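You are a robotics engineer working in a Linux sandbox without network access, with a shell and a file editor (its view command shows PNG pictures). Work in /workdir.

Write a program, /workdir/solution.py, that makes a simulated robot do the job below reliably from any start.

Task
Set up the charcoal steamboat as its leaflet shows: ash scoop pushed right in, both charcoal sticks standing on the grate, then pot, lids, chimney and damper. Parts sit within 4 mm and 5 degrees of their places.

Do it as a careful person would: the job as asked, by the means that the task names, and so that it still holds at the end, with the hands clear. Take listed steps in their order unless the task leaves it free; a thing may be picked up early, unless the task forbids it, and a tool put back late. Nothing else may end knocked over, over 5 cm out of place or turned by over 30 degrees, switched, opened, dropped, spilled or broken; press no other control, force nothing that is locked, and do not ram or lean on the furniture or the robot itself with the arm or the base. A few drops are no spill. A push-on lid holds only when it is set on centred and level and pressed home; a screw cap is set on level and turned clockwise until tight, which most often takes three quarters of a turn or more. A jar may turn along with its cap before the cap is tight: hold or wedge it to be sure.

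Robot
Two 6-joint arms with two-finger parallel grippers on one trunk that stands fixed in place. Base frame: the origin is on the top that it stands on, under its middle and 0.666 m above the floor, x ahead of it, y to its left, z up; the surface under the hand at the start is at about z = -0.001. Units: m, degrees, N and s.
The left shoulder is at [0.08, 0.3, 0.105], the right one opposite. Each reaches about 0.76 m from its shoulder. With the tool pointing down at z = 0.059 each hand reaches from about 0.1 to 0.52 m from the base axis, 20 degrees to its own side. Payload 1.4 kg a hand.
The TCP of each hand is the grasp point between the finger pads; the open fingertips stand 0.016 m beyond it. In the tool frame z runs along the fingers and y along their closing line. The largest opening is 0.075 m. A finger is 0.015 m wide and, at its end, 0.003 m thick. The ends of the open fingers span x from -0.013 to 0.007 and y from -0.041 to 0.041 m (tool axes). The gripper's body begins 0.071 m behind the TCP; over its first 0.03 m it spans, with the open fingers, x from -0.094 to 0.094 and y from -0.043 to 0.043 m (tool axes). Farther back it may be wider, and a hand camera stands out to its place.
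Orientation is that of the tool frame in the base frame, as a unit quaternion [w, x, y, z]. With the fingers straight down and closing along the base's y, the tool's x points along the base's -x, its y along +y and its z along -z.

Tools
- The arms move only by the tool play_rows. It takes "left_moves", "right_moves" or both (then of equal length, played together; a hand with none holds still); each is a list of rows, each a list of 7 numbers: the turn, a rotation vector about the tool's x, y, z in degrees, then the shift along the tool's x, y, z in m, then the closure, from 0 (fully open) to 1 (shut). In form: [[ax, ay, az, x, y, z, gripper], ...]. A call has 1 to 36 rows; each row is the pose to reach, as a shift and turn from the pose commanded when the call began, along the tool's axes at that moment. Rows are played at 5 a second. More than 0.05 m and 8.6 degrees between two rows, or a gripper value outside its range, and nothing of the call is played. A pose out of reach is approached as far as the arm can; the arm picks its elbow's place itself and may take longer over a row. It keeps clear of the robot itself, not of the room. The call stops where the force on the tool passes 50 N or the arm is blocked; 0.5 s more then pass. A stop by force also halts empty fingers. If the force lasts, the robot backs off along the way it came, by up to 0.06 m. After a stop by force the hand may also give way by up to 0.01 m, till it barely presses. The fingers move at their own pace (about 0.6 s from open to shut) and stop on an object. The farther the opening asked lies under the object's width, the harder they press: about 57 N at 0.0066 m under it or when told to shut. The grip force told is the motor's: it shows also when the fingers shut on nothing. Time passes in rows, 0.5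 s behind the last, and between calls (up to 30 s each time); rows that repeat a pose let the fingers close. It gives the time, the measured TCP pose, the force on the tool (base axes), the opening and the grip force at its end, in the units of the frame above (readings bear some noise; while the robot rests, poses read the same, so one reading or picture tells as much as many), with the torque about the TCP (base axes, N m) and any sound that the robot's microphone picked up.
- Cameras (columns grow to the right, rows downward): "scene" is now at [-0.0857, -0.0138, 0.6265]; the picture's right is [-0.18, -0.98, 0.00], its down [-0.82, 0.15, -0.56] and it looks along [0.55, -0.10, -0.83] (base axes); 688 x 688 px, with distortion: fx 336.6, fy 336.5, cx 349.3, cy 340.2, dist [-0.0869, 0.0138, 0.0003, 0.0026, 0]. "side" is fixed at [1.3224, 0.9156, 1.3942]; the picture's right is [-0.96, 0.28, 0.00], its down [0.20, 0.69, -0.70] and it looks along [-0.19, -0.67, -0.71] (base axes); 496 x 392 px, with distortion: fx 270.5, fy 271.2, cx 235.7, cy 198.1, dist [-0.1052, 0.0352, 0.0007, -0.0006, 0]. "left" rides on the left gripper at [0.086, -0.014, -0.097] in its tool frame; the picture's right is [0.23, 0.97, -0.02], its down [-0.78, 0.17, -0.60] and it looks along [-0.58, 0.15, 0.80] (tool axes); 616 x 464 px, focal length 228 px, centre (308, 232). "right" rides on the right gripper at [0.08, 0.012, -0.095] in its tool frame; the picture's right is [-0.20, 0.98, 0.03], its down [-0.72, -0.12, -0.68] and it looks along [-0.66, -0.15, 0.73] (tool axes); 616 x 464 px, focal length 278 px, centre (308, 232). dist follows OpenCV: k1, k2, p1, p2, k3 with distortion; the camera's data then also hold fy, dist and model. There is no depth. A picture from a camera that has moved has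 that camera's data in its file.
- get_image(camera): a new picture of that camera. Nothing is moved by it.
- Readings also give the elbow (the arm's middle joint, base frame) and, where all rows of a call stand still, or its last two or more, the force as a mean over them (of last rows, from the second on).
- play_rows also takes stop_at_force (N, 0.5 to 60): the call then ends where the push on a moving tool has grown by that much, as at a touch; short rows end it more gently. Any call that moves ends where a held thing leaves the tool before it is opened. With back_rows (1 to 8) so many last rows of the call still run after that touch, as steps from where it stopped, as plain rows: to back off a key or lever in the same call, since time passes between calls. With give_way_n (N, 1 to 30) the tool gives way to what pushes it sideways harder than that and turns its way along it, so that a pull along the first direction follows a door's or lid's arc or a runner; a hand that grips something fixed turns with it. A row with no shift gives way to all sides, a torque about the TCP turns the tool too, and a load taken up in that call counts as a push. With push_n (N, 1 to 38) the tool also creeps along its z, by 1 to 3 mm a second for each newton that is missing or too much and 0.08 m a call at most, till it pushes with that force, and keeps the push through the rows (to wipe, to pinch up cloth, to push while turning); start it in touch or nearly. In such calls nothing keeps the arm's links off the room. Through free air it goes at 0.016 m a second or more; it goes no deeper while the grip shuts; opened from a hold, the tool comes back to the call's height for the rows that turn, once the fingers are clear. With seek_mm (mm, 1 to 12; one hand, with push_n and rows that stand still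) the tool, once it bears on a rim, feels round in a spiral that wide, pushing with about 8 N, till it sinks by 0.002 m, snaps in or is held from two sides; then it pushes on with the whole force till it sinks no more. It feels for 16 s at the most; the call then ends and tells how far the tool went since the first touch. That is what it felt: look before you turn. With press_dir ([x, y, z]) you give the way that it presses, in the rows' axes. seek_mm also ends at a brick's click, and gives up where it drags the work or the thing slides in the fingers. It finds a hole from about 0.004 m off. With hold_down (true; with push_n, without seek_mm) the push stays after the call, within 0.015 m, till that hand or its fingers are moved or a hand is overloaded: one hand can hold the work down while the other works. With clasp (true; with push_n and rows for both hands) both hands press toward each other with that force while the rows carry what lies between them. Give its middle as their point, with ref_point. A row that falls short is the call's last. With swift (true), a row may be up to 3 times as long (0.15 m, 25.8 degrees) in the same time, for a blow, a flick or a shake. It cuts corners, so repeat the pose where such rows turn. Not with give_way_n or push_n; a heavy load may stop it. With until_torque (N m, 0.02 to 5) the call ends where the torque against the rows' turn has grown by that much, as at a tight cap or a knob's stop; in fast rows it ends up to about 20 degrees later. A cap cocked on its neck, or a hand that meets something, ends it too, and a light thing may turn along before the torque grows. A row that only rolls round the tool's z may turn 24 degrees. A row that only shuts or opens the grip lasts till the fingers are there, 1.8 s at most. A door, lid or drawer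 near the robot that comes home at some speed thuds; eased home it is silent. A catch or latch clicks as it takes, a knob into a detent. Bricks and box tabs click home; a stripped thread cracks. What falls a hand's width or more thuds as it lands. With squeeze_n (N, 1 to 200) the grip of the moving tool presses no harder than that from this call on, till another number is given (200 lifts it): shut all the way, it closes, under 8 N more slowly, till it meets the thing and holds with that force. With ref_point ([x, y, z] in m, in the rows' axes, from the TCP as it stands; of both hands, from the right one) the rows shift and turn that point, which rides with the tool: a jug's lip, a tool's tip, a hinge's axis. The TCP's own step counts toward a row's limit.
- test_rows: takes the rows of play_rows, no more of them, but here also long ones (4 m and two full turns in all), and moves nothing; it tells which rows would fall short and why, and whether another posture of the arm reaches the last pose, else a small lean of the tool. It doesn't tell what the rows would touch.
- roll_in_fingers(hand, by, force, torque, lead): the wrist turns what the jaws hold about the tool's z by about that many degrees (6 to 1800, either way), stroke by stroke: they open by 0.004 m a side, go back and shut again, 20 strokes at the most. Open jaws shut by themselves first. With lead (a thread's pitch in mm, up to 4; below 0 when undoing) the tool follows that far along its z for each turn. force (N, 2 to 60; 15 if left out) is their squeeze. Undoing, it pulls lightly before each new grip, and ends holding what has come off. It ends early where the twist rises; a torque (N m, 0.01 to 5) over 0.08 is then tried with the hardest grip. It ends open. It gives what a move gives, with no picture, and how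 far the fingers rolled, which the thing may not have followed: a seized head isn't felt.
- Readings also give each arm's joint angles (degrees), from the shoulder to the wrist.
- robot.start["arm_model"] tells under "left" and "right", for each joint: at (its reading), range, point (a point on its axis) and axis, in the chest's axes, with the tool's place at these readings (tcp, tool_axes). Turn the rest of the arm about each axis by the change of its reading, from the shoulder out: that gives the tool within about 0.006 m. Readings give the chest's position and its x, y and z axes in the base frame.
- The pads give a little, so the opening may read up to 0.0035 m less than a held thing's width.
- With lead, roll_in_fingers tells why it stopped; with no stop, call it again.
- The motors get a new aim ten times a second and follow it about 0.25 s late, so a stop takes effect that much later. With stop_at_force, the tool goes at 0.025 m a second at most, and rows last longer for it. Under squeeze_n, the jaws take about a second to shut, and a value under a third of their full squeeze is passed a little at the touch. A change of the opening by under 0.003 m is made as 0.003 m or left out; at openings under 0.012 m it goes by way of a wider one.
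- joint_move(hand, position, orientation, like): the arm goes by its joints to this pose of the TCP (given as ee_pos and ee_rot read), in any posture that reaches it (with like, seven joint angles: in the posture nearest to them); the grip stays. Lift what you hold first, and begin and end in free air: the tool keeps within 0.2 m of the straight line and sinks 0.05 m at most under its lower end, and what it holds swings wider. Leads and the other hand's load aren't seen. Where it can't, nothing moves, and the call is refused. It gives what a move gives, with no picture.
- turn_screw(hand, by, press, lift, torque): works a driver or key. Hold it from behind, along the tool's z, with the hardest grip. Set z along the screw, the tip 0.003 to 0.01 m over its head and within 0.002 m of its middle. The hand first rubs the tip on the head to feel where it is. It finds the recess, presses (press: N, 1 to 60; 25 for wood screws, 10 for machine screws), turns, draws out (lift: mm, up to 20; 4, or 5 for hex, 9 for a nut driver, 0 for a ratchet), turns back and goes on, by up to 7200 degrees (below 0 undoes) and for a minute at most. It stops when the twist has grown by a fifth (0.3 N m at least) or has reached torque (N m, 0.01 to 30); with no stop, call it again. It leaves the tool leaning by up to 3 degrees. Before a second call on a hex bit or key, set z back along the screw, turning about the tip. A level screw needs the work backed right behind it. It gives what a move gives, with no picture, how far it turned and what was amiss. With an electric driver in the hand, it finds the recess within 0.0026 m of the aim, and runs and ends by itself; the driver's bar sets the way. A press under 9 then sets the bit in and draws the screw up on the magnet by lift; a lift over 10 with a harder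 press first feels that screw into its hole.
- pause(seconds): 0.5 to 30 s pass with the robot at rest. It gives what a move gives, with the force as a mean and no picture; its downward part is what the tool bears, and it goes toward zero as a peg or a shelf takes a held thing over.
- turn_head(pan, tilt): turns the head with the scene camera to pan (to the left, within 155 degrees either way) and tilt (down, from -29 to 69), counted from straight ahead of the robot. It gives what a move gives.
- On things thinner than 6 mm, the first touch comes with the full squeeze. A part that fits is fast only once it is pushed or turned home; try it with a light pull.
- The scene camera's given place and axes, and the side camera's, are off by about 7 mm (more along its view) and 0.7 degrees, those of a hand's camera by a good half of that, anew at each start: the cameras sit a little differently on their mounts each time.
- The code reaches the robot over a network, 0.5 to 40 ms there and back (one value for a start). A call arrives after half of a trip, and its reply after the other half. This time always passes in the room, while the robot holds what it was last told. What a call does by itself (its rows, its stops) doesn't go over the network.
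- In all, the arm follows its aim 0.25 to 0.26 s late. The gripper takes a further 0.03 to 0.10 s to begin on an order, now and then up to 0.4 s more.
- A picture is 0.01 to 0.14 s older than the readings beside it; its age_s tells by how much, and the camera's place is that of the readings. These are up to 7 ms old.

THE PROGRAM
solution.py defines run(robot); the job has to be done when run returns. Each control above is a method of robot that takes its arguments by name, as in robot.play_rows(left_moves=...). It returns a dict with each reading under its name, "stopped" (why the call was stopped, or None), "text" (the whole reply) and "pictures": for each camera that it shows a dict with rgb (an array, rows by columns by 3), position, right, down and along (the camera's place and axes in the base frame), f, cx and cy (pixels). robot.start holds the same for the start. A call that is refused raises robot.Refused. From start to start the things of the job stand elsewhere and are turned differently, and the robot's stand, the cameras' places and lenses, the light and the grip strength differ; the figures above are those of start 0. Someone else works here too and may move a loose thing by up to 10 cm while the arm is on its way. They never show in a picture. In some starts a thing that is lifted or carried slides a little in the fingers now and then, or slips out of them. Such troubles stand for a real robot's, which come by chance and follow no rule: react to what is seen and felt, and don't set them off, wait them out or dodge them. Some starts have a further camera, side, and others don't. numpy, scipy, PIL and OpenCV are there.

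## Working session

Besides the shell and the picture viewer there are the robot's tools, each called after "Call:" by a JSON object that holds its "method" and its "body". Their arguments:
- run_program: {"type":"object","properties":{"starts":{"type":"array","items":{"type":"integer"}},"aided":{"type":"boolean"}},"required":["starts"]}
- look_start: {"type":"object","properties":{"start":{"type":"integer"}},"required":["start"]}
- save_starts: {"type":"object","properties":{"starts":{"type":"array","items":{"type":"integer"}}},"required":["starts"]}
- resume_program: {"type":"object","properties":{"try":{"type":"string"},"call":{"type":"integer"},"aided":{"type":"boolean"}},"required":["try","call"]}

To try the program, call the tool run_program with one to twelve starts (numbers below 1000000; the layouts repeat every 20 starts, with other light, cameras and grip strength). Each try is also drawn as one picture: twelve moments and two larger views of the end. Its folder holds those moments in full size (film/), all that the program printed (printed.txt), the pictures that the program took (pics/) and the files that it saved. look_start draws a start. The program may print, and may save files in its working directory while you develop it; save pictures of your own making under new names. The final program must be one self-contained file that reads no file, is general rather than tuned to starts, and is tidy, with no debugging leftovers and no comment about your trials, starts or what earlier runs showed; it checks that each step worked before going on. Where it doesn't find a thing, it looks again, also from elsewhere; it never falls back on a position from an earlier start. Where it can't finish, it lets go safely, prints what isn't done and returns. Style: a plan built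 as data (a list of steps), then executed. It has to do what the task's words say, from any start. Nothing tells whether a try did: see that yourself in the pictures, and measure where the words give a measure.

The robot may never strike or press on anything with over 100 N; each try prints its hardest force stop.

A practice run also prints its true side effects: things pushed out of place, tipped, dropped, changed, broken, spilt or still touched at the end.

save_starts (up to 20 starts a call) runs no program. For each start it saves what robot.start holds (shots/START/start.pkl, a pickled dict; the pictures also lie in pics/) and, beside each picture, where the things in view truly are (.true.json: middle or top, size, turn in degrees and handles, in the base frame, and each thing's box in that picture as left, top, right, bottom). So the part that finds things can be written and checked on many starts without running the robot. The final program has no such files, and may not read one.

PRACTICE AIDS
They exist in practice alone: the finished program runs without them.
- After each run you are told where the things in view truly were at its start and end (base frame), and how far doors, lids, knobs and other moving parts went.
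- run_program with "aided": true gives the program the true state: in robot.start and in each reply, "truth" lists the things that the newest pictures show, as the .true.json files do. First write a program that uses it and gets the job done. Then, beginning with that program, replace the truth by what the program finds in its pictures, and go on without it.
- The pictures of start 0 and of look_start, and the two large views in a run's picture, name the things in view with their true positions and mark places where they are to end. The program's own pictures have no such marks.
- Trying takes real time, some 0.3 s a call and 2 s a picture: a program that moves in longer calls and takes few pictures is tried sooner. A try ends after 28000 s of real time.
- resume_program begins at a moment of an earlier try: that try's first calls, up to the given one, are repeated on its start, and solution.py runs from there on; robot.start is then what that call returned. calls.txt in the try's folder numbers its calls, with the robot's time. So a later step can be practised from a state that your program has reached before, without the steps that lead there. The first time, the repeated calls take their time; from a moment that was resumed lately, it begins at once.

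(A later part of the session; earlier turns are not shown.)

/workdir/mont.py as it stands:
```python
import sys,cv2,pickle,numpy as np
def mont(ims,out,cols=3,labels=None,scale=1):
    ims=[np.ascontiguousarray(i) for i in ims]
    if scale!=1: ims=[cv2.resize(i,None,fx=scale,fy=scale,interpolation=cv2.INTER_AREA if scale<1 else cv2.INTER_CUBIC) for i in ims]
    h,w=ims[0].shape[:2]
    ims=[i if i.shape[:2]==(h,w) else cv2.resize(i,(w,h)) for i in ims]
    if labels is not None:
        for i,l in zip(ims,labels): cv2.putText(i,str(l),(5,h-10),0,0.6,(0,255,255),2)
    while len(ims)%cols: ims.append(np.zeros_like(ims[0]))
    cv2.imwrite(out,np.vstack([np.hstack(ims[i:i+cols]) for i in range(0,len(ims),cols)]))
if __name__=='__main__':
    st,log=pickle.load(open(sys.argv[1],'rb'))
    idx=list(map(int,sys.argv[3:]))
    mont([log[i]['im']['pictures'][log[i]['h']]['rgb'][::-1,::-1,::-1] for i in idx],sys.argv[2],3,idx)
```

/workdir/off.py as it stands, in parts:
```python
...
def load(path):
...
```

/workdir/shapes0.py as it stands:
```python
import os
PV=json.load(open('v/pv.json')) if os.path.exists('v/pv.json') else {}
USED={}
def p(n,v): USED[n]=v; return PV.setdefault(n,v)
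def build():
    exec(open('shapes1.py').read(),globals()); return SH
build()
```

```bash
cd /workdir && cat off.py shapes1.py && cat v/pv.json
```

```text
# offline geometry tools
import pickle,json,time
exec(open('src/a_geom.py').read()); exec(open('src/b_solids.py').read())
from mont import mont
np.set_printoptions(precision=2,suppress=True,linewidth=200)
B,C_,W,K,S=BRASS,COPPER,WOOD,BLACK,STEEL
exec(open('shapes0.py').read())
def ramp(v,a,b): return np.clip((v-a)/(b-a),0,1)
def members(rgb):
    h,s,v=cv2.split(cv2.cvtColor(rgb.astype(np.float32)/255,cv2.COLOR_RGB2HSV))
    h=np.where(h>300,h-360,h); col=ramp(s*v,.03,.09)*ramp(s,.15,.3)
    return np.dstack([np.ones_like(h),col*ramp(h,100,120)*ramp(h,185,170),col*ramp(h,28,36)*ramp(h,105,85),col*ramp(h,0,8)*ramp(h,40,31),ramp(s,.1,.25)*ramp(h,-20,-5)*ramp(h,60,40)*ramp(v,.7,.5),ramp(v,.5,.35)*ramp(s*v,.13,.07),ramp(s,.4,.2)*ramp(v,.1,.25)]).astype(np.float32)
class View:
    def __init__(s,l,st):
        h=s.h=l['h']; p=l['im']['pictures'][h]; s.rgb=p['rgb']; s.f=p['f']; s.c=np.array([p['cx'],p['cy']])-.5; s.r=l['r']; s.cmd=l['cmd']; s.tag=l.get('tag')
        s.T0=pose(Rotation.from_matrix(np.array([p['right'],p['down'],p['along']]).T).as_matrix(),p['position']); s.T=s.T0.copy()
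        q=list(s.r[h+'_ee_rot']); s.tool=pose(Rotation.from_quat(q[1:]+q[:1]).as_matrix(),s.r[h+'_ee_pos']); s.X=inverse(s.tool)@s.T0
    def proj(s,P):
        c=(P-s.T[:3,3])@s.T[:3,:3]; z=np.maximum(c[...,2:],1e-3); return c[...,:2]/z*s.f+s.c
    def prep(s):
        s.img=cv2.GaussianBlur(s.rgb.astype(np.float32),(0,0),.6); s.mem=members(s.img)
    def drop(s): s.img=s.mem=None
class Body:
    def __init__(s,name,T,scale): s.name=name; s.T=T; s.scale=np.array(scale)
    @property
    def solids(s): return SH[s.name]
    def cast(s,eye,rays):
        o=(eye-s.T[:3,3])@s.T[:3,:3]/s.scale; d=rays@s.T[:3,:3]/s.scale
        t=np.full(len(d),np.inf); m=np.zeros(len(d),int)
        k=np.flatnonzero(norm(np.cross(unit(d),o))<{'board':9,'pot':.15,'stand':.095,'lid':.1,'chimney':.08,'scoop':.1}.get(s.name,.05))
        if len(k):
          for so in s.solids:
            a,b=so.cast(o,d[k]); w=a<t[k]; t[k[w]]=a[w]; m[k[w]]=b[w]
        return t,m
def castall(bodies,eye,rays):
    r=[b.cast(eye,rays) for b in bodies]; t=np.array([a for a,_ in r]); m=np.array([a for _,a in r]); i=t.argmin(0)
    return t.min(0),m[i,np.arange(len(i))],i
def truthbodies(tr):
    t={x['name'].split()[-1]:x for x in tr}
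    a=np.sum([t['pot']['size'][0],t['pot']['size'][1],t['stand']['size'][0],t['lid']['size'][0]])/(.25+.2062+.1696+.1945)
    b=np.sum([t[n]['size'][2] for n in('pot','stand','chimney','grate')])/(.11+.07415+.07317+.04677)
    zb=np.mean([x['centre'][2]-x['size'][2]/2 for x in tr if x['name'].split()[-1] in ('pot','stand','chimney','grate','lid','damper','scoop')])
    out=[]
    for x in tr:
        n=x['name'].split()[-1]
        if n not in SH: continue
        z=x['centre'][2]-x['size'][2]/2
        T=flat_pose([*x['centre'][:2],zb if abs(z-zb)<.003 or n=='board' else z],x['yaw']*DEG)
        if x['tilt']: continue
        if n=='lid': T=T@pose(p=[0,.049*a,0])
        out.append(Body(n,T,x['size'] if n=='board' else [a,a,b]))
    return out
def samples(v,bodies,which=None,px=5):
    eye=v.T[:3,3]; rows=[]
    for bi,b in enumerate(bodies):
        if which and b.name not in which: continue
        o=(eye-b.T[:3,3])@b.T[:3,:3]/b.scale
        for si,so in enumerate(b.solids):
            e=so.edges(o,px*norm(eye-b.T[:3,3])/v.f/b.scale[0]*(2 if b.name=='board' else 1))
            M=(b.T[:3,:3]*b.scale).T
            rows.append(np.c_[e[:,:3]@M+b.T[:3,3],unit(e[:,3:6]@M),unit(e[:,6:9]@b.T[:3,:3].T),e[:,9],np.full(len(e),bi),np.full(len(e),si),e[:,:3]])
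    e=np.vstack(rows); uv=v.proj(e[:,:3]); H,Wd=v.rgb.shape[:2]
    ok=(uv>4).all(1)&(uv<[Wd-5,H-5]).all(1)&((e[:,:3]-eye)@v.T[:3,2]>.03); e=e[ok]; uv=uv[ok]
    ok=v.free[uv[:,1].astype(int),uv[:,0].astype(int)]; e=e[ok]; uv=uv[ok]
    d=norm(e[:,:3]-eye); ok=castall(bodies,eye,unit(e[:,:3]-eye))[0]>d-.0015; e=e[ok]; uv=uv[ok]
    t=unit(v.proj(e[:,:3]+e[:,3:6]*1e-4)-uv); n=t[:,::-1]*[1,-1]
    n*=np.where(((v.proj(e[:,:3]+e[:,6:9]*1e-4)-uv)*n).sum(1)<0,-1,1)[:,None]
    back=castall(bodies,eye,unit(np.c_[(uv+2*n-v.c)/v.f,np.ones(len(uv))]@v.T[:3,:3].T))[1]
    return dict(P=e[:,:3],uv=uv,n=n,mi=e[:,9].astype(int),mo=back,b=e[:,10].astype(int),s=e[:,11].astype(int),L=e[:,12:15])
def search(v,s,reach):
    uv,n=s['uv'],s['n']; t=n[:,::-1]*[1,-1]; R=int(np.ceil(reach))+3
    o=np.arange(-2*R,2*R+1)/2; pts=(uv[:,None]+n[:,None]*o[None,:,None]).astype(np.float32)
    prof=sum(cv2.remap(v.img,(pts+k*t[:,None]).astype(np.float32),None,cv2.INTER_LINEAR,borderMode=cv2.BORDER_REPLICATE) for k in(-1.5,0,1.5))/3
    mem=members(prof); N=np.arange(len(uv))
    g=norm(np.roll(prof,-1,1)-np.roll(prof,1,1))
    mi=mem[N,:,s['mi']]; mo=mem[N,:,s['mo']]
    same=((s['mi']==s['mo'])|(s['mi']==ANY))[:,None]
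    mo=np.where((s['mo']==ANY)[:,None],1-.8*mi,mo); mo=np.where((s['mi']==ANY)[:,None],1,mo)
    sc=(.15+.85*np.maximum(np.roll(mi,3,1),np.roll(mi,5,1)))*(.15+.85*np.roll(mo,-4,1))*g/(g+12)
    sc*=(g>=np.roll(g,1,1))&(g>np.roll(g,-1,1))&(np.abs(o)<=reach)&(g>3)
    k=(sc*np.exp(-.5*(o/reach)**2)).argmax(1); k=np.clip(k,1,len(o)-2)
    a,b,c=g[N,k-1],g[N,k],g[N,k+1]
    return o[k]+.5*np.clip((a-c)/(2*(a-2*b+c)-1e-6),-.5,.5),sc[N,k]*np.where(same[:,0],.4 if reach<4 else .05,1)
def ptjac(v,P,n):
    c=(P-v.T[:3,3])@v.T[:3,:3]
    return (np.c_[n,-(n*c[:,:2]).sum(1)/c[:,2]]*v.f/c[:,2:])@v.T[:3,:3].T
def fitview(v,bodies,reaches=(14,8,5,3,2),which=None):
    for reach in reaches:
        s=samples(v,bodies,which)
        if len(s['P'])<30: return 0
        d,w=search(v,s,reach); g=ptjac(v,s['P'],s['n']); Jm=-np.c_[g,np.cross(s['P']-v.T[:3,3],g)]; x=np.zeros(6)
        for it in range(8):
            ww=w/(1+((d-Jm@x)/(reach*max(.25,.7**it)))**2)**2
            Hm=Jm.T@(Jm*ww[:,None]); x=np.linalg.solve(Hm+np.diag([1/.005**2]*3+[1/.05**2]*3)*reach,Jm.T@(ww*d))
        v.T=nudged(v.T,x)
    v.H=Hm; v.q=np.mean((w>.1)&(abs(d-Jm@x)<1)); v.N=len(d); return v.q
def draw(v,bodies,box=None,z=1):
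    s=samples(v,bodies,px=4); im=v.rgb[:,:,::-1]; x0,y0=0,0
    if box: x0,y0,x1,y1=box; im=im[y0:y1,x0:x1]
    im=cv2.resize(im,None,fx=z,fy=z,interpolation=cv2.INTER_CUBIC)
    for u in (s['uv']-[x0,y0]+.5)*z-.5: cv2.circle(im,tuple(np.round(u*16).astype(int)),12 if z<2 else 20,(255,0,255) if 0 else (255,60,0),-1,cv2.LINE_AA,4)
    return im[::-1,::-1]
def load(path):
    st,log=pickle.load(open(path,'rb')); vs=[View(l,st) for l in log if l['tag'] not in('hand','leaflet')]
    for h in HANDS:
        ims=np.array([v.rgb.max(2) for v in vs if v.h==h]); sat=np.array([np.ptp(v.rgb,axis=2) for v in vs if v.h==h])
        m=((np.percentile(ims,70,axis=0)<70)).astype(np.uint8); m=cv2.morphologyEx(m,cv2.MORPH_OPEN,np.ones((3,3)))
        m[340:]=1
        m=cv2.dilate(m,np.ones((11,11)))
        for v in vs:
            if v.h==h: v.free=m==0
    return st,vs,truthbodies(st['truth'])
def coarse(v,bodies):
    g=np.mgrid[-40:660:9,-40:400:9].reshape(2,-1).T; rays=unit(np.c_[(g-v.c)/v.f,np.ones(len(g))]@v.T[:3,:3].T)
    t,m,_=castall(bodies,v.T[:3,3],rays); P=v.T[:3,3]+rays*np.minimum(t,.5)[:,None]
    mem=v.mem.copy(); mem[...,0]=1-mem[...,1]; mem[~v.free]=.6; mem=np.pad(mem,((1,1),(1,1),(0,0)),constant_values=.6)
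    for step in (3,1.5,.75):
        T0=v.T; best=(-1,)
        for a in corners(*[np.arange(-2,3)*step*DEG]*3):
            v.T=nudged(v.tool,np.r_[0,0,0,a])@inverse(v.tool)@T0 if 0 else nudged(T0,np.r_[0,0,0,a]); u=np.clip(v.proj(P)+1.5,0,[617,465]).astype(int)
            sc=mem[u[:,1],u[:,0],m].mean()
            if sc>best[0]: best=(sc,v.T)
        v.T=best[1]
def knob(z,at=(0,0)): return Lathe([(0,z,W),(p('k.r0',5.3),z,W),(p('k.r0',5.3),z+4,W),(p('k.r',10.4),z+p('k.z1',8.5),W),(p('k.r',10.4),z+p('k.z2',20.3),W),(p('k.r2',7.6),z+p('k.H',23.4),W),(0,z+p('k.H',23.4),W)],at)
def rbox(w,y0,y1,z0,z1,c,m): return Hull(np.vstack([corners((-w,w),(y0+c,y1-c),(z0,z1)),corners((c-w,w-c),(y0,y1),(z0,z1))]),m)
dw=p('s.dw',24); dy=-np.sqrt(50.2**2-dw**2); hx,hy,hz,hr=p('p.hx',122),p('p.hy',20),p('p.hz',52),p('p.hr',3)
SH=dict(board=[Hull(corners((-500,500),(-500,500),(-1000,0)),GREEN)],
stand=[Lathe([(0,0,B),(p('s.R0',83),0,B),(p('s.R',84.8),2,B),(p('s.R',84.8),p('s.h0',7.5),B),(p('s.R1',82),p('s.h',10),B),(p('s.ro',50),p('s.h',10),B),(p('s.ro',50),p('s.H0',72),B),(p('s.r1',48.4),p('s.H',74.1),B),(p('s.r2',46),p('s.H',74.1),B),(p('s.ri',44.8),p('s.H1',73),B),(p('s.ri',44.8),p('s.zl',44),B),(p('s.rl',35),p('s.zl',44),B),(p('s.rl',35),p('s.zl0',38),B),(45,38,B),(45,10,B),(0,10,B)]),
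  Marks([[(s*dw,dy,12),(s*dw,dy,34)] for s in (1,-1)])]+[Hull(corners((s*p('s.x0',21),s*p('s.x1',23.5)),(-38,p('s.y0',28)),(10,p('s.zr',17))),B) for s in (1,-1)]+[Hull(corners((-23,23),(p('s.y0',28),p('s.y1',31)),(10,p('s.zb',20))),B)],
grate=[Lathe([(0,0,K),(p('g.R',42.9),0,K),(p('g.R',42.9),p('g.h',5),K),(p('g.r',6),p('g.h',5),K),(p('g.r',6),p('g.H',46.8),K),(0,p('g.H',46.8),K)]),
  Marks([[(-l,s*y,p('g.h',5)),(l,s*y,p('g.h',5))] for s in (1,-1) for y,l in ((p('g.y0',13),30),(p('g.y1',17),30),(p('g.y2',26),22),(p('g.y3',30),22))])],
stick=[Hull(np.vstack([circle(p('c.R',14.45),z,6) for z in (0,p('c.H',42.9))]),K)],
pot=[Lathe([(0,10,C_),(52,10,C_),(52,0,C_),(56,0,C_),(56,10,C_),(p('p.r0',79),p('p.zb',10),B),(p('p.r1',93),57,B),(p('p.R',103),p('p.z0',61),B),(p('p.R',103),p('p.z1',70),B),(p('p.ri',99.5),p('p.z2',71),B),(p('p.ri2',99),p('p.zl',62),C_),(p('p.rl',91),p('p.zl',62),C_),(77,13,C_),(p('p.rc',46),13,C_),(p('p.rc',46),p('p.zc',34),C_),(p('p.rc2',35),58,C_),(p('p.rd',42),59,C_),(p('p.rd',42),p('p.zl',62),C_),(p('p.re',34),62,C_),(p('p.rf',23),88,B),(p('p.rg',28),p('p.zg0',89),B),(p('p.rg',28),p('p.zg',92),B),(p('p.rn',22),p('p.zg',92),C_),(p('p.rn',22),p('p.H0',109),C_),(p('p.rn1',20.7),p('p.H',110),C_),(p('p.rn2',19),p('p.H',110),C_),(19,70,C_),(0,70,C_)])]
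 +[rod(a,b,hr,B) for s in (1,-1) for a,b in (((s*hx,-hy,hz),(s*hx,hy,hz)),((s*92,p('p.hy0',22),p('p.hz0',50)),(s*hx,hy,hz)),((s*92,-p('p.hy0',22),p('p.hz0',50)),(s*hx,-hy,hz)))],
lid=[Lathe([(p('l.r',37),0,C_),(p('l.R',97.2),0,C_),(p('l.R',97.2),p('l.h',3),C_),(p('l.r',38),p('l.h',3),C_)],cut=.9),knob(p('l.h',3),(0,-p('l.k',63.3)))],
chimney=[Lathe([(24,0,B),(p('h.R',27),0,B),(p('h.R',27),p('h.z0',23),B),(p('h.r',21),p('h.z1',60),B),(p('h.r',21),70,B),(p('h.r1',22),71.5,B),(p('h.r1',22),p('h.H',73.2),B),(p('h.ri',18.3),p('h.H',73.2),B),(18.3,60,B),(24,23,B)])],
damper=[Lathe([(0,0,C_),(16,0,C_),(16,p('d.z0',9),C_),(p('d.R',24.1),p('d.z0',9),C_),(p('d.R',24.1),p('d.z1',11.6),C_),(0,p('d.z1',11.6),C_)]),knob(p('d.z2',11.7))],
scoop=[rbox(p('o.w',19),p('o.y0',-12),p('o.y1',60.5),p('o.z0',1),p('o.h',18),2,S),rbox(p('o.kw',8.3),-p('o.y2',60.5),p('o.ky',-40.7),p('o.kz',1),p('o.H',26.5),1.5,W),Hull(corners((-p('o.sw',4.5),p('o.sw',4.5)),(-40,-12),(p('o.s0',8),p('o.s1',11))),S)])
{"s.dw": 21.80498977135454, "p.hx": 120.81897835608436, "p.hy": 19.235810371971787, "p.hz": 45.04400024435304, "p.hr": 3.4724876061569634, "s.R": 84.64850259381434, "s.h0": 9.063105732242327, "s.R1": 82.0188406416447, "s.h": 11.842098413471906, "s.ro": 50.092522955098, "s.H0": 72.249359359953, "s.r1": 48.207260561442006, "s.H": 74.40833350561856, "s.r2": 45.47498339102902, "s.ri": 45.26358661291476, "s.H1": 74.22584783318105, "s.zl": 44.67868946756542, "s.rl": 34.83640904592301, "s.zl0": 38.092389408493176, "s.x0": 21.49859059065891, "s.x1": 23.302674818085393, "s.y0": 22.167841922788064, "s.zr": 19.548727583800158, "s.y1": 24.946704659912108, "s.zb": 23.292562607392416, "g.R": 42.528056508332845, "g.h": 5.459017271965916, "g.r": 5.676746828141161, "g.H": 46.073023414048684, "g.y0": 15.127979931990396,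 "g.y1": 19.690194281069555, "g.y2": 27.70270974899945, "g.y3": 32.26026822781185, "c.H": 42.68291430618859, "c.R": 14.251269305302117, "p.r0": 80.19957046593451, "p.zb": 8.266260324887329, "p.r1": 94.56748913382319, "p.R": 102.8299891347825, "p.z0": 61.12171978845361, "p.z1": 71.13073296796041, "p.ri": 100.3481627040183, "p.z2": 71.03636040346916, "p.ri2": 100.73527805883069, "p.zl": 61.85767170440364, "p.rl": 91.19016129471646, "p.rc": 46.82758186583126, "p.zc": 34.3616669489367, "p.rc2": 36.62689208955327, "p.rd": 43.03500545033003, "p.re": 34.76861810890237, "p.rf": 22.594032768377566, "p.rg": 27.812474580269527, "p.zg0": 90.84157363543261, "p.zg": 91.46639913133924, "p.rn": 22.95584004855043, "p.H0": 109.53233963500041, "p.rn1": 19.710524606627246, "p.H": 110.89375597653611, "p.rn2": 19.769140639349974, "p.hy0": 20.63352842739728, "p.hz0": 47.381575649116904, "l.r": 37.17738878601889, "l.R": 96.71985490852579, "l.h": 3.4249284738907266, "l.k": 63.33602490609561, "k.r0": 5.4932401368777, "k.r": 10.442521301771722, "k.z1": 8.721417712192483, "k.z2": 20.260641978110453, "k.r2": 8.011289596501474, "k.H": 22.986415442723, "h.R": 26.608395852020543, "h.z0": 24.932433776008136, "h.r": 21.381450908573257, "h.z1": 57.33877389136177, "h.r1": 22.08897380599593, "h.H": 73.6612280079543, "h.ri": 18.766617329918805, "d.z0": 9.940905827581052, "d.R": 23.83352997105027, "d.z1": 11.678403045162913, "d.z2": 12.440222632923913, "o.w": 18.695764010639383, "o.y0": -12.103510076884634, "o.y1": 60.29354433236978, "o.z0": 0.3985649475902189, "o.h": 17.672032760296783, "o.kw": 8.42931379437927, "o.y2": 60.72924348852112, "o.ky": -40.338443360760266, "o.kz": 1.4687970806520905, "o.H": 25.73109597546973, "o.sw": 3.7537151382243086, "o.s0": 7.68298440620265, "o.s1": 9.195553669767563, "s.R0":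 81.60027143068521}
```

```bash
cd /workdir && cat src/kin1.py src/e2.py src/e3.py
```

```text
import numpy as np, cv2, pickle, time
from scipy.spatial.transform import Rotation as Rot
def rotv(v): return cv2.Rodrigues(np.asarray(v,float))[0]
def logr(R): return Rot.from_matrix(R).as_rotvec()
def pose(R=np.eye(3),p=(0,0,0)):
    T=np.eye(4); T[:3,:3]=R; T[:3,3]=p; return T
def inv(T): return pose(T[:3,:3].T,-T[:3,:3].T@T[:3,3])
def rz(a): return rotv([0,0,a])
def ry(a): return rotv([0,a,0])
def rx(a): return rotv([a,0,0])
DEG=np.pi/180
DOWN=np.diag([-1.,1,-1])
BASE={'left':np.array([.06,.3,.105]),'right':np.array([.06,-.3,.105])}
LIM=np.radians([[-148,148],[-88,118],[-88,85],[-178,-2],[-88,88],[-118,118]])
LINK=np.array([[0,0,0],[.02,0,0],[0,0,.264],[.245,0,.06],[0,0,-.074],[0,0,0]])
AX=np.eye(3)[[2,1,1,1,0,2]]
TOOL=pose(DOWN,[-.044,0,-.1662])
def fk(h,q,full=False):
    T=pose(p=BASE[h]); F=[]
    for i in range(6):
        T=T@pose(rotv(AX[i]*q[i]),LINK[i]); F.append(T)
    return (T@TOOL,F) if full else T@TOOL
def ik(h,T):
    W=T@inv(TOOL); w=W[:3,3]-BASE[h]; az=np.arctan2(w[1],w[0])
    M=rz(-az)@W[:3,:3]
    ph=np.arctan2(M[0,2],M[2,2]); q5=-np.arcsin(np.clip(M[1,2],-1,1)); q6=np.arctan2(M[1,0],M[1,1])
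    r=np.hypot(w[0],w[1])-.02+.074*np.sin(ph); z=w[2]+.074*np.cos(ph)
    a,b,d=.264,np.hypot(.245,.06),np.hypot(r,z)
    q2=np.arctan2(r,z)-np.arccos(np.clip((a*a+d*d-b*b)/(2*a*d),-1,1))
    q3=np.pi/2-np.arccos(np.clip((a*a+b*b-d*d)/(2*a*b),-1,1))+np.arctan2(.06,.245)
    q=np.array([az,q2,q3,ph-q2-q3,q5,q6])
    return q,min((q-LIM[:,0]).min(),(LIM[:,1]-q).min(),(a+b-d)*10)/DEG
def readpose(r,h):
    q=list(r[h+'_ee_rot']); return pose(Rot.from_quat(q[1:]+q[:1]).as_matrix(),r[h+'_ee_pos'])
def toolR(az,tilt,roll):
    return rz(np.radians(az))@ry(-np.radians(tilt))@rz(np.radians(roll))@DOWN
def azim(h,p): return np.degrees(np.arctan2(p[1]-BASE[h][1],p[0]-BASE[h][0]))
class Arm:
    def __init__(s,robot,h):
        s.robot=robot; s.h=h; st=robot.start
        s.cmd=readpose(st,h); s.g=0.; s.last=st
    def play(s,Ts,**kw):
        for k in range(0,len(Ts),36):
            rows=[]
            for i,T in enumerate(Ts[k:k+36]):
                D=inv(s.cmd)@T
                rows.append([*map(float,np.degrees(logr(D[:3,:3]))),*map(float,D[:3,3]),float(s.g)])
            r=s.robot.play_rows(**{s.h+'_moves':rows},**kw)
            s.cmd=T; s.last=r
            if r['stopped']:
                print('stopped',r['stopped']); s.cmd=readpose(r,s.h); break
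        return r
    def line(s,T,v=0.025,w=6,**kw):
        D=inv(s.cmd)@T; a=logr(D[:3,:3])
        n=int(max(1,np.ceil(np.linalg.norm(D[:3,3])/v),np.ceil(np.degrees(np.linalg.norm(a))/w)))
        return s.play([s.cmd@pose(rotv(a*t),D[:3,3]*t) for t in np.arange(1,n+1)/n],**kw)
    def jmove(s,T,v=0.03,w=7):
        q0=ik(s.h,s.cmd)[0]; q1,m=ik(s.h,T)
        if m<0.5: print('unreachable',T[:3,3],m); return None
        for n in range(1,200):
            Ts=[fk(s.h,q0+(q1-q0)*t) for t in np.linspace(0,1,n+1)]
            if all(np.linalg.norm(a[:3,3]-b[:3,3])<v and np.linalg.norm(logr(a[:3,:3].T@b[:3,:3]))<w*DEG for a,b in zip(Ts,Ts[1:])): break
        return s.play(Ts[1:])
    def T(s,p,tilt=0,roll=0,daz=0): return pose(toolR(azim(s.h,p)+daz,tilt,roll),p)
    def go(s,p,tilt=0,roll=0,daz=0,**kw): return s.jmove(s.T(p,tilt,roll,daz),**kw)
HP=np.array([[x,y,z] for x,y,z in [(0,.04,.016),(0,-.04,.016),(0,0,.016),(0,.05,-.03),(0,-.05,-.03),(-.03,0,-.03)]]+[[x,y,z] for x in(-.095,-.045,0,.05,.1) for y in (-.055,0,.055) for z in (-.07,-.12)]+[[x,y,z] for x in(-.08,-.01) for y in (-.035,.035) for z in (-.16,-.2)])
def run(robot):
    A={h:Arm(robot,h) for h in BASE}; log=[]; rng=np.random.default_rng(1)
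    tr=robot.start['truth']
    def clear(T):
        P=HP@T[:3,:3].T+T[:3,3]; c=P[:,2].min()-.012
        c=min(c,np.hypot(P[:,0],P[:,1]).min()-.07,np.maximum(np.hypot(P[:,0]-.06,abs(P[:,1])-.3)-.07,P[:,2]-.17).min())
        for t in tr:
            if 'board' in t['name']: continue
            d=P-t['centre']
            if 'size' not in t: c=min(c,np.maximum(np.hypot(d[:,0],d[:,1])-.15,P[:,2]-.13).min()); continue
            if 'leaflet' in t['name']:
                l=d@rz(t['yaw']*DEG); c=min(c,np.max([abs(l[:,0])-t['size'][0]/2,-l[:,1]-t['size'][1]/2+.3*P[:,2],P[:,2]-t['foot_top_z'][1]],0).min()); continue
            c=min(c,np.maximum(np.hypot(d[:,0],d[:,1])-max(t['size'][:2])/2,P[:,2]-t['foot_top_z'][1]).min())
        return c
    home={h:A[h].T([.32,BASE[h][1]*.9,.25],25) for h in A}
    def pathok(h,T0,T1):
        q0,q1=ik(h,T0)[0],ik(h,T1)[0]
        return min(clear(fk(h,q0+(q1-q0)*t)) for t in np.linspace(0,1,16))>.018
    def shot(a,r,tag):
        im=robot.get_image(camera=a.h)
        log.append(dict(h=a.h,cmd=a.cmd.copy(),r={k:v for k,v in r.items() if k!='pictures'},im=im,tag=tag))
    for h in A:
        T=A[h].cmd.copy();T[2,3]=.155; A[h].line(T); A[h].jmove(home[h])
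    for h,names in (('left',['stand']*6+['pot']*7+['grate']*4+['stick']*3+['damper']*2),('right',['stand']*6+['scoop']*4+['lid']*4+['chimney']*3+['damper']*3+['pot']*2+['leaflet']*6)):
        a=A[h]; p=robot.start['pictures'][h]
        X=inv(readpose(robot.start,h))@pose(np.array([p['right'],p['down'],p['along']]).T,p['position'])
        for k,n in enumerate(names):
            t=[t for t in tr if t['name'].endswith(n)][0]; c=np.array(t['centre'])
            lo={'pot':.2,'stand':.16}.get(n,.11)
            for it in range(4000):
                R=toolR(azim(h,c)+rng.uniform(-25,25),rng.uniform(-25,60),rng.uniform(-115,115)); d=lo+rng.uniform(0,.02+it*.0001)
                if n=='leaflet':
                    i=k-22; c=np.array(t['centre'])+rz(t['yaw']*DEG)@[[-.11,0,.11][i%3],[-.015,-.05][i//3],[.06,-.02][i//3]]
                    R=toolR(rng.uniform(-10,40),rng.uniform(30,75),rng.uniform(-40,40))
                ray=X[:3,:3]@[rng.uniform(-.2,.2),-rng.uniform(.3,.45),1]
                T=pose(R,c-R@(X[:3,3]+d*ray/np.linalg.norm(ray)))
                if ik(h,T)[1]>3 and clear(T)>.022 and pathok(h,home[h],T): break
            else: print('none',n); continue
            if not pathok(h,a.cmd,T): a.jmove(home[h])
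            shot(a,a.jmove(T),n)
        a.jmove(home[h])
    L,R=A['left'],A['right']
    r=R.jmove(pose(toolR(70,55,0),[.25,-.13,.36]))
    for ro,g in ((0,0),(80,0),(-60,1)):
        L.g=g; L.jmove(pose(toolR(-45,10,30+ro),[.28,.07,.19])); shot(R,r,'hand')
    pickle.dump((robot.start,log),open('log.pkl','wb'))
def run(robot):
    log=[]; txt=[]
    for h in ('right','left'):
        a=Arm(robot,h); sg=1 if h=='left' else -1
        T=a.cmd.copy();T[2,3]=.155; a.line(T)
        for p,t,ro in (([.3,.13*sg,.17],2,-35*sg),):
            a.go(p,t,ro)
            for g in (0,.3,.6,.85,1):
                a.g=g; r=a.play([a.cmd]*3); im=robot.get_image(camera=h)
                log.append(dict(h=h,cmd=a.cmd.copy(),r=r,im=im,tag='f')); txt.append((g,r[h+'_opening'],r[h+'_gripper_force']))
        a.g=0; a.go([.32,.27*sg,.25],25)
    # feel the board and the stand
    a=Arm(robot,'right'); a.cmd=a.T([.32,-.27,.25],25); a.g=1
    st=[t for t in robot.start['truth'] if 'stand' in t['name']][0]; c=np.array(st['centre'])
    a.go([c[0]+.08,c[1]-.11,.12],5); a.go([c[0]+.08,c[1]-.11,.05],5)
    def rep(r): txt.append((np.round(a.cmd[:3,3],4).tolist(),r['right_ee_pos'],r['right_ft_force'],r['stopped']))
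    for i in range(12):
        T=a.cmd.copy(); T[2,3]-=.003; rep(a.line(T))
    T=a.cmd.copy(); T[2,3]=.06; rep(a.line(T))
    for ax in (0,1):
      for d in (1,1,1,1,-1,-1,-1,-1):
        T=a.cmd.copy(); T[ax,3]+=.001*d; rep(a.line(T))
    T=a.cmd.copy(); T[2,3]=.0; r=a.line(T,v=.004,stop_at_force=12); txt.append(r['text']); rep(r)
    rep(a.play([a.cmd]*2)); T=a.cmd.copy(); T[2,3]+=.03; rep(a.line(T))
    open('out.txt','w').write('\n'.join(map(str,txt)))
    pickle.dump((robot.start,log),open('log.pkl','wb'))
```

View /workdir/start0/pics/000_scene.png

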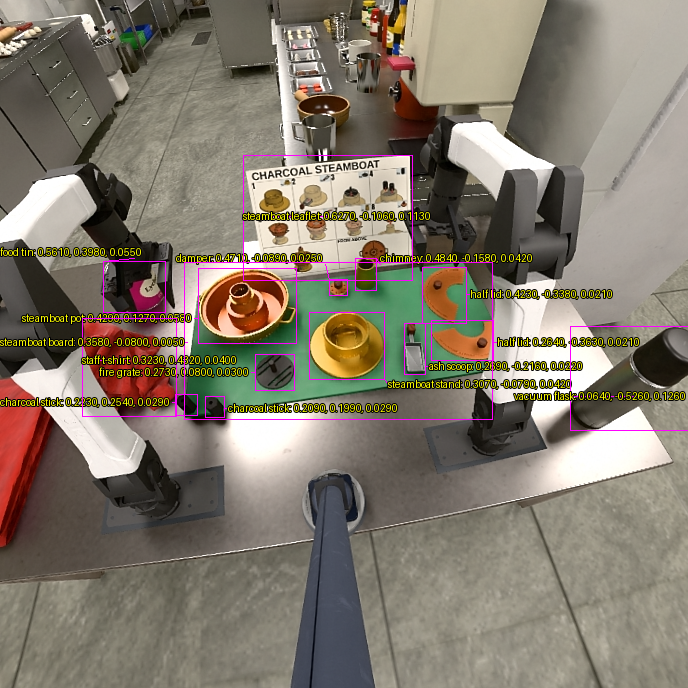

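```bash
cd /workdir && cat kfit.py t6.py mont.py && ls v && cat ba.py
```

```text
exec(open('src/a_geom.py').read())
import pickle,importlib.util
np.set_printoptions(precision=2,suppress=True,linewidth=200)
K={}; exec(open('src/kin1.py').read(),K); fk,ik,AX=K['fk'],K['ik'],K['AX']
MASS=[(1,[0,0,.13],1.5),(2,[.12,0,.055],1.0),(3,[.04,0,-.06],.47),(4,[0,0,0],.4),(5,[0,0,-.08],.7)]
def feats(v):
    h=v['h']; tool=v['tool']; q=ik(h,tool)[0]; T,F=fk(h,q,True); c=v['T0'][:3,3]
    A=np.array([f[:3,:3]@a for f,a in zip(F,AX)]); P=np.array([f[:3,3] for f in F]); Jq=np.vstack([np.cross(A,c-P).T,A.T])
    tau=np.array([sum(A[i]@np.cross(apply(F[k],p)-P[i],[0,0,-9.81*m]) for k,p,m in MASS if k>=i) for i in range(6)])
    err=ik(h,v['cmd'])[0]-q; v['tau']=tau; v['q']=q; v['err']=err; v['Jq']=Jq
    R=tool[:3,:3]; RR=np.kron(np.eye(2),R)
    tilt=np.hstack([carry_twist(c-f[:3,3])[:,3:]@f[:3,:3] for f in F[:5]]); link=np.hstack([np.vstack([f[:3,:3],np.zeros((3,3))]) for f in F[:5]])
    return dict(off=Jq*2*DEG,eye=RR*np.r_[[.003]*3,[.4*DEG]*3],flex=Jq*tau*np.array([1,.2,.2,1,1,1])*DEG,play=Jq*np.tanh(tau/.05)*.5*DEG,dirn=Jq*np.tanh(err/.001)*.3*DEG,
      base=carry_twist(c-P[0])*np.r_[[.01]*3,[2*DEG]*3],gain=Jq*(q-[0,0,0,-1,0,0])*.02,ecc=np.hstack([Jq*np.sin(q),Jq*np.cos(q)])*DEG,ecc2=np.hstack([Jq*np.sin(2*q),Jq*np.cos(2*q)])*DEG*.5,tilt=tilt*.5*DEG,link=link*.002,
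      tcp=(carry_twist(c-tool[:3,3])@RR)[:,3:]*2*DEG)
sets=[]
for n in (0,10,11):
    V=pickle.load(open(f'v/K004_start{n}.pkl','rb'))
    for h in HANDS:
        vs=[v for v in V if v['h']==h]; Xm=vs[0]['X']; Xm=nudged(Xm,np.mean([twist_between(Xm,v['X']) for v in vs],0))
        for v in vs: v['tool']=v['T0']@inverse(Xm); v['f']=feats(v); v['e']=twist_between(v['T0'],v['T']); v['C']=np.linalg.inv(v['H']+1e-3*np.eye(6))
        sets.append([v for v in vs if np.sqrt(np.trace(v['C'][:3,:3]))<.0012])
def fit(keys,show=False,js=.15):
    out=[]
    for vs in sets:
        As=[np.hstack([v['f'][k] for k in keys]) for v in vs]; Ws=[np.linalg.inv(v['C']+v['Jq']@v['Jq'].T*(js*DEG)**2+np.diag([.0003**2]*3+[.001**2]*3)) for v in vs]
        H=sum(A.T@W@A for A,W in zip(As,Ws))+np.eye(As[0].shape[1]); g=sum(A.T@W@v['e'] for A,W,v in zip(As,Ws,vs)); x=np.linalg.solve(H,g); r=[]
        for A,W,v in zip(As,Ws,vs):
            e=v['e']-A@np.linalg.solve(H-A.T@W@A,g-A.T@W@v['e']); r.append(carry_twist(v['tool'][:3,3]-v['T0'][:3,3])@e); v['res']=v['e']-A@x
        r=np.array(r); out+=[np.sqrt(np.mean(r[:,:3]**2))*1000,np.sqrt(np.mean(r[:,3:]**2))/DEG]
        if show: print(*[f'{k}{y}' for k,y in zip(keys,np.split(x,np.cumsum([vs[0]['f'][k].shape[1] for k in keys])))])
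    print(np.array(out),keys)
if __name__=='__main__':
    print([len(s) for s in sets]); b=['off','eye']; fit(b)
    for k in ['flex','play','dirn','base','gain','ecc','ecc2','tilt','link','tcp']: fit(b+[k])
    b+=['flex','play']
    for k in ['dirn','base','gain','ecc','ecc2','tilt','link','tcp']: fit(b+[k])
    fit(b+['dirn'],True)
from off import *
st,log=pickle.load(open('runs/005_start0/log.pkl','rb')); vs=[View(l,st) for l in log]; v=vs[0]
def tri(obs):
    A=0;b=0
    for (x,y),o,s in obs:
        uv=np.array([615,463])-((np.array([x,y])+.5)/1.5-.5); d=v.X[:3,:3]@unit(np.r_[(uv-v.c)/v.f,1])*[1,s,1]; c=v.X[:3,3]*1000*[1,s,1]-[0,o/2,0]; P=np.eye(3)-np.outer(d,d); A=A+P; b=b+P@c
    return np.linalg.solve(A,b)
pts=dict(K=tri([((92,241),75,1),((243,228),30,1),((331,221),0,1),((757,190),75,-1),((664,200),30,-1),((580,208),0,-1)]),
K2=tri([((286,386),75,1),((375,377),30,1),((622,350),75,-1),((544,358),30,-1),((489,368),0,-1)]),
To=tri([((326,440),75,1),((583,402),75,-1)]),Ti=tri([((334,441),75,1),((575,402),75,-1)]),
F1=tri([((333,398),75,1),((562,362),75,-1),((498,372),30,-1)]),F2=tri([((295,185),75,1),((550,167),75,-1),((484,170),30,-1)]),
A=tri([((75,207),75,1),((231,197),30,1)]),B=tri([((213,200),75,1),((352,192),30,1)]),A2=tri([((787,125),75,-1),((685,120),30,-1),((602,123),0,-1)]),
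S=tri([((497,168),75,-1),((353,175),30,-1),((258,182),0,-1)]),Rl=tri([((218,50),0,1),((706,42),0,-1)]),Rl2=tri([((235,122),0,1),((695,105),0,-1)]))
for k,x in pts.items(): print(k,x)
P=np.array([pts[k] for k in ('A','K','K2','To','Ti','F1','F2')])*MM
cams=[]
for s in range(20):
    d=pickle.load(open(f'shots/{s}/start.pkl','rb'))
    for h in HANDS: cams.append([View(dict(h=h,im=d,r=d,cmd=None),d)]+([w for w in vs if w.h==h and w.r[h+'_opening']>.02] if s==0 else []))
for s in (0,10,11):
    st,log=pickle.load(open(f'runs/004_start{s}/log.pkl','rb'))
    for k,h in enumerate(HANDS): cams[2*s+k]+=[View(l,st) for l in log[:44:5] if l['h']==h]
for c in cams:
    for w in c: w.T=c[0].X.copy(); w.img=cv2.GaussianBlur(w.rgb.astype(np.float32),(0,0),.6)
segs=[(1,2,30,1),(2,3,10,1),(3,4,2,0),(4,5,7,-1),(5,6,24,-1)]
Wt=[];out=[]
for i,j,n,o in segs:
    for t in (np.arange(n)+.5)/n: w=np.zeros(len(P)); w[i]=1-t; w[j]=t; w2=np.zeros(len(P)); w2[i]=-1;w2[j]=1; Wt.append((w,w2)); out.append([0,o,1-abs(o)])
W0=np.array([a for a,_ in Wt]); W1=np.array([a for _,a in Wt]); out=np.array(out); P0=P.copy()
def samp(w,sg):
    m=np.array([1,sg,1]); Q=(W0@P+[0,w.r[w.h+'_opening']/2,0])*m; uv=w.proj(Q); n=unit(w.proj(Q+W1@P*m*.01)-uv)[:,::-1]*[1,-1]; n*=np.sign(((w.proj(Q+out*m*1e-4)-uv)*n).sum(1))[:,None]
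    return dict(P=Q,uv=uv,n=n,mi=np.full(len(n),BLACK),mo=np.zeros(len(n),int))
for reach in (22,14,9,6,4,3,2,2):
    N=P.size+6*len(cams); Js=[];ds=[];ws=[];ci=[]
    for k,c in enumerate(cams):
        for w in c:
            for sg in (1,-1):
                s=samp(w,sg); d,wt=search(w,s,reach); g=ptjac(w,s['P'],s['n']); Jm=np.zeros((len(d),N))
                if w.r[w.h+'_opening']<.06: wt=wt*(out[:,1]>=0)
                Jm[:,:P.size]=(W0[:,:,None]*(g*[1,sg,1])[:,None]).reshape(len(d),-1); Jm[:,P.size+6*k:P.size+6*k+6]=-np.c_[g,np.cross(s['P']-w.T[:3,3],g)]
                Js.append(Jm);ds.append(d);ws.append(wt);ci+=[k]*len(d)
    Jm=np.vstack(Js);d=np.concatenate(ds);wt=np.concatenate(ws);x=np.zeros(N)
    pr=np.r_[np.full(P.size,1/(.001 if reach<7 else .00002)**2),np.tile(3/np.array([.003]*3+[.005]*3)**2,len(cams))]; pm=np.r_[np.zeros(P.size),np.concatenate([twist_between(c[0].T,c[0].X) for c in cams])]
    for it in range(8):
        ww=wt/(1+((d-Jm@x)/(reach*max(.3,.7**it)))**2)**2; x=np.linalg.solve(Jm.T@(Jm*ww[:,None])+np.diag(pr),Jm.T@(ww*d)+pr*pm)
    P+=x[:P.size].reshape(-1,3)
    for k,c in enumerate(cams):
        for w in c: w.T=nudged(w.T,x[P.size+6*k:P.size+6*k+6])
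print(P*1000); E=np.array([twist_between(c[0].X,c[0].T) for c in cams])*np.r_[[1000]*3,[1/DEG]*3]; print(E.mean(0),E.std(0),abs(E).max(0)); print(E[[0,1,20,21,22,23]])
ci=np.array(ci); print(np.array([np.mean((abs(d-Jm@x)<.7)[ci==k]) for k in range(40)]))
import sys,cv2,pickle,numpy as np
def mont(ims,out,cols=3,labels=None,scale=1):
    ims=[np.ascontiguousarray(i) for i in ims]
    if scale!=1: ims=[cv2.resize(i,None,fx=scale,fy=scale,interpolation=cv2.INTER_AREA if scale<1 else cv2.INTER_CUBIC) for i in ims]
    h,w=ims[0].shape[:2]
    ims=[i if i.shape[:2]==(h,w) else cv2.resize(i,(w,h)) for i in ims]
    if labels is not None:
        for i,l in zip(ims,labels): cv2.putText(i,str(l),(5,h-10),0,0.6,(0,255,255),2)
    while len(ims)%cols: ims.append(np.zeros_like(ims[0]))
    cv2.imwrite(out,np.vstack([np.hstack(ims[i:i+cols]) for i in range(0,len(ims),cols)]))
if __name__=='__main__':
    st,log=pickle.load(open(sys.argv[1],'rb'))
    idx=list(map(int,sys.argv[3:]))
    mont([log[i]['im']['pictures'][log[i]['h']]['rgb'][::-1,::-1,::-1] for i in idx],sys.argv[2],3,idx)
B004_start0.pkl
B004_start10.pkl
B004_start11.pkl
K004_start0.pkl
K004_start10.pkl
K004_start11.pkl
T0.pkl
T10.pkl
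T11.pkl
a.png
b.png
m0.png
m1.png
m2.png
m3.png
pv.json
import off,sys
from off import *
import scipy.sparse as sp
def loadall(runs=('004_start0','004_start10','004_start11')):
    D=[]
    for n in runs:
        st,vs,bodies=load(f'runs/{n}/log.pkl')
        for b in bodies: b.T0=b.T.copy(); b.s0=b.scale.copy()
        if os.path.exists(f'v/B{n}.pkl'):
            Ts,Bs=pickle.load(open(f'v/B{n}.pkl','rb'))
            for b,(T,s) in zip(bodies,Bs): b.T=T; b.scale=s
        else: Ts=pickle.load(open(f'v/T{n.split("start")[1]}.pkl','rb'))
        for v,T in zip(vs,Ts): v.T=T
        D.append((n,st,vs,bodies))
    return D
def disp(so,so2,L):
    if isinstance(so,Lathe):
        l=L-so.at; rz=np.c_[np.hypot(l[:,0],l[:,1]),l[:,2]]; a,b,da,db=so.a,so.b,so2.a-so.a,so2.b-so.b
    else:
        rz=L; a,b=so.ends[:,0],so.ends[:,1]
        if isinstance(so,Hull):
            dp=so2.points-so.points; da,db=[dp[norm(e[:,None]-so.points).argmin(1)] for e in (a,b)]
        else: da,db=so2.ends[:,0]-a,so2.ends[:,1]-b
    if not(abs(da).max()+abs(db).max()) and not(isinstance(so,Lathe) and abs(so2.at-so.at).max()): return None
    t=np.clip(((rz[:,None]-a)*(b-a)).sum(2)/((b-a)**2).sum(1),0,1); i=norm(a+t[...,None]*(b-a)-rz[:,None]).argmin(1); t=t[np.arange(len(i)),i][:,None]
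    d=da[i]*(1-t)+db[i]*t
    if isinstance(so,Lathe): d=unit(l*[1,1,0])*d[:,:1]+Z*d[:,1:]+so2.at-so.at
    return d
def ba(D,reach):
    names=list(off.USED); pert=[]
    for n in names:
        PV[n]+=.1; pert.append(off.build()); PV[n]-=.1
    SH=off.build(); N=len(names)+sum(len(vs)*6+len(bs)*6+2 for _,_,vs,bs in D)
    Js=[];ds=[];ws=[]; pr=np.zeros(N); pm=np.zeros(N); pr[:len(names)]=1/.7**2; k=len(names); idx=[]
    for _,st,vs,bodies in D:
        kb=k; ks=kb+6*len(bodies); kv=ks+2; k=kv+6*len(vs); idx.append((kb,ks,kv))
        for i,b in enumerate(bodies):
            tw=twist_between(b.T,b.T0); pm[kb+6*i:kb+6*i+6]=np.r_[tw[[0,1,2,5]],(b.s0-b.scale)[:2]*(b.name=='board')]
            pr[kb+6*i:kb+6*i+6]=30/np.array([.0003,.0003,.00003 if b.name!='stick' else .0003,.005,.0005,.0005])**2
        pr[ks:ks+2]=30/np.array([.0007,.002])**2; pm[ks:ks+2]=(bodies[0].s0-bodies[0].scale)[1:]
        for j,v in enumerate(vs):
            pr[kv+6*j:kv+6*j+6]=[1/.003**2]*3+[1/.02**2]*3
            s=samples(v,bodies)
            if len(s['P'])<10: continue
            v.img=cv2.GaussianBlur(v.rgb.astype(np.float32),(0,0),.6); d,w=search(v,s,reach); v.drop()
            g=ptjac(v,s['P'],s['n']); Jm=np.zeros((len(d),N)); Jm[:,kv+6*j:kv+6*j+6]=-np.c_[g,np.cross(s['P']-v.T[:3,3],g)]
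            for i,b in enumerate(bodies):
                m=np.flatnonzero(s['b']==i)
                if not len(m): continue
                Jm[m,kb+6*i:kb+6*i+4]=np.c_[g[m],np.cross(s['P'][m]-b.T[:3,3],g[m])[:,2]]
                gl=g[m]@b.T[:3,:3]; gs=gl*s['L'][m]
                if b.name=='board': Jm[m,kb+6*i+4:kb+6*i+6]=gs[:,:2]; continue
                Jm[m,ks]=gs[:,0]+gs[:,1]; Jm[m,ks+1]=gs[:,2]
                for si,so in enumerate(SH[b.name]):
                    mm=s['s'][m]==si
                    if mm.any():
                        for pi,S2 in enumerate(pert):
                            dd=disp(so,S2[b.name][si],s['L'][m[mm]])
                            if dd is not None: Jm[m[mm],pi]=(gl[mm]*dd*b.scale).sum(1)/.1
            Js.append(sp.csr_matrix(Jm)); ds.append(d); ws.append(w)
    Jm=sp.vstack(Js).tocsr(); d=np.concatenate(ds); w=np.concatenate(ws); x=np.zeros(N)
    for it in range(6):
        ww=w/(1+((d-Jm@x)/(reach*max(.4,.7**it)))**2)**2
        Hm=(Jm.T@sp.diags(ww)@Jm).toarray(); x=np.linalg.solve(Hm+np.diag(pr),Jm.T@(ww*d)+pr*pm)
    print('med',np.median(abs(d-Jm@x)[w>.1]),np.mean(w>.1))
    for i,n in enumerate(names): PV[n]+=x[i]
    for (n,st,vs,bodies),(kb,ks,kv) in zip(D,idx):
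        for i,b in enumerate(bodies):
            y=x[kb+6*i:kb+6*i+6]; b.T=nudged(b.T,np.r_[y[:3],0,0,y[3]]); b.scale=b.scale+(np.r_[y[4:],0] if b.name=='board' else x[[ks,ks,ks+1]])
        for j,v in enumerate(vs): v.T=nudged(v.T,x[kv+6*j:kv+6*j+6]); v.H=Hm[kv+6*j:kv+6*j+6,kv+6*j:kv+6*j+6].copy()
        pickle.dump(([v.T for v in vs],[(b.T,b.scale) for b in bodies]),open(f'v/B{n}.pkl','wb'))
        pickle.dump([dict(h=v.h,T=v.T,T0=v.T0,tool=v.tool,X=v.X,H=v.H,r=v.r,cmd=v.cmd) for v in vs],open(f'v/K{n}.pkl','wb'))
    off.build(); json.dump(PV,open('v/pv.json','w'))
def section(D,name,R,Hh,at=(0,0),res=.5):
    r,z=np.meshgrid(np.arange(0,R,res),np.arange(-3,Hh,res)); acc=0;cnt=1e-3
    for _,_,vs,bodies in D:
      for b in bodies:
        if b.name!=name: continue
        for v in vs:
            if norm(v.T[:3,3]-b.T[:3,3])>(.33 if name=='pot' else .25): continue
            im=cv2.GaussianBlur(v.rgb.astype(np.float32),(0,0),.6); gx=cv2.Sobel(im,-1,1,0)/8; gy=cv2.Sobel(im,-1,0,1)/8
            ten=np.dstack([(gx*gx-gy*gy).sum(2),2*(gx*gy).sum(2)])/((gx*gx+gy*gy).sum(2)+150)[...,None]; ten=np.dstack([ten,np.ones(ten.shape[:2],np.float32)])*v.free[...,None]
            for a in np.arange(0,6.28,.2):
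                f=lambda a:v.proj(apply(b.T,np.dstack([at[0]+r*np.cos(a),at[1]+r*np.sin(a),z])*MM*b.scale))
                u=f(a); t=unit(f(a+.01)-u); q=cv2.remap(ten,u.astype(np.float32),None,cv2.INTER_LINEAR)
                mg=np.hypot(q[...,0],q[...,1]); cs=(q[...,0]*(t[...,1]**2-t[...,0]**2)-q[...,1]*2*t[...,0]*t[...,1])/(mg+1e-6)
                acc=acc+mg*np.exp((cs-1)*40); cnt=cnt+q[...,2]
    a=acc/cnt; a=a-cv2.GaussianBlur(a,(0,0),6)*.7; Zm=5 if R>60 else 10
    im=cv2.applyColorMap(np.uint8(255*np.clip(a/a.max(),0,1)**.7),cv2.COLORMAP_INFERNO); im=cv2.resize(im,None,fx=Zm*res,fy=Zm*res,interpolation=cv2.INTER_CUBIC)[::-1].copy()
    for x in range(0,R,10): im[::4,int((x+res/2)*Zm)]=160; cv2.putText(im,str(x),(x*Zm+3,12),0,.4,(255,255,255))
    for y in range(0,Hh,10): im[-int((y+3+res/2)*Zm),::4]=160; cv2.putText(im,str(y),(2,len(im)-(y+3)*Zm-4),0,.4,(255,255,255))
    return im
if __name__=='__main__':
    D=loadall()
    for r in sys.argv[1:]: ba(D,float(r))
    print({k:round(float(PV[k]),1) for k in off.USED})
```

```bash
cd /workdir && cat > t7.py <<'E'
import pickle,cv2,numpy as np
from mont import mont
st,log=pickle.load(open('runs/005_start0/log.pkl','rb'))
ims=[l['im']['pictures'][l['h']]['rgb'][::-1,::-1,::-1] for l in log]
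mont([ims[i] for i in (0,2,4,5,7,9)],'v/a.png',3)
for h in ('left','right'):
    p=st['pictures'][h]; print({k:v for k,v in p.items() if k!='rgb'})
E
python t7.py
```

```text
{'position': array([0.3104, 0.2842, 0.2298]), 'right': array([-0.2355,  0.9718,  0.0147]), 'down': array([0.7867, 0.1816, 0.59  ]), 'along': array([ 0.5707,  0.1506, -0.8073]), 'f': 228.2, 'cx': 308.0, 'cy': 232.0, 'age_s': 0.025}
{'position': array([ 0.3197, -0.2858,  0.2255]), 'right': array([ 0.2015,  0.9793, -0.0222]), 'down': array([ 0.7153, -0.1316,  0.6862]), 'along': array([ 0.669 , -0.1542, -0.7271]), 'f': 278.1, 'cx': 308.0, 'cy': 232.0, 'age_s': 0.037}
```

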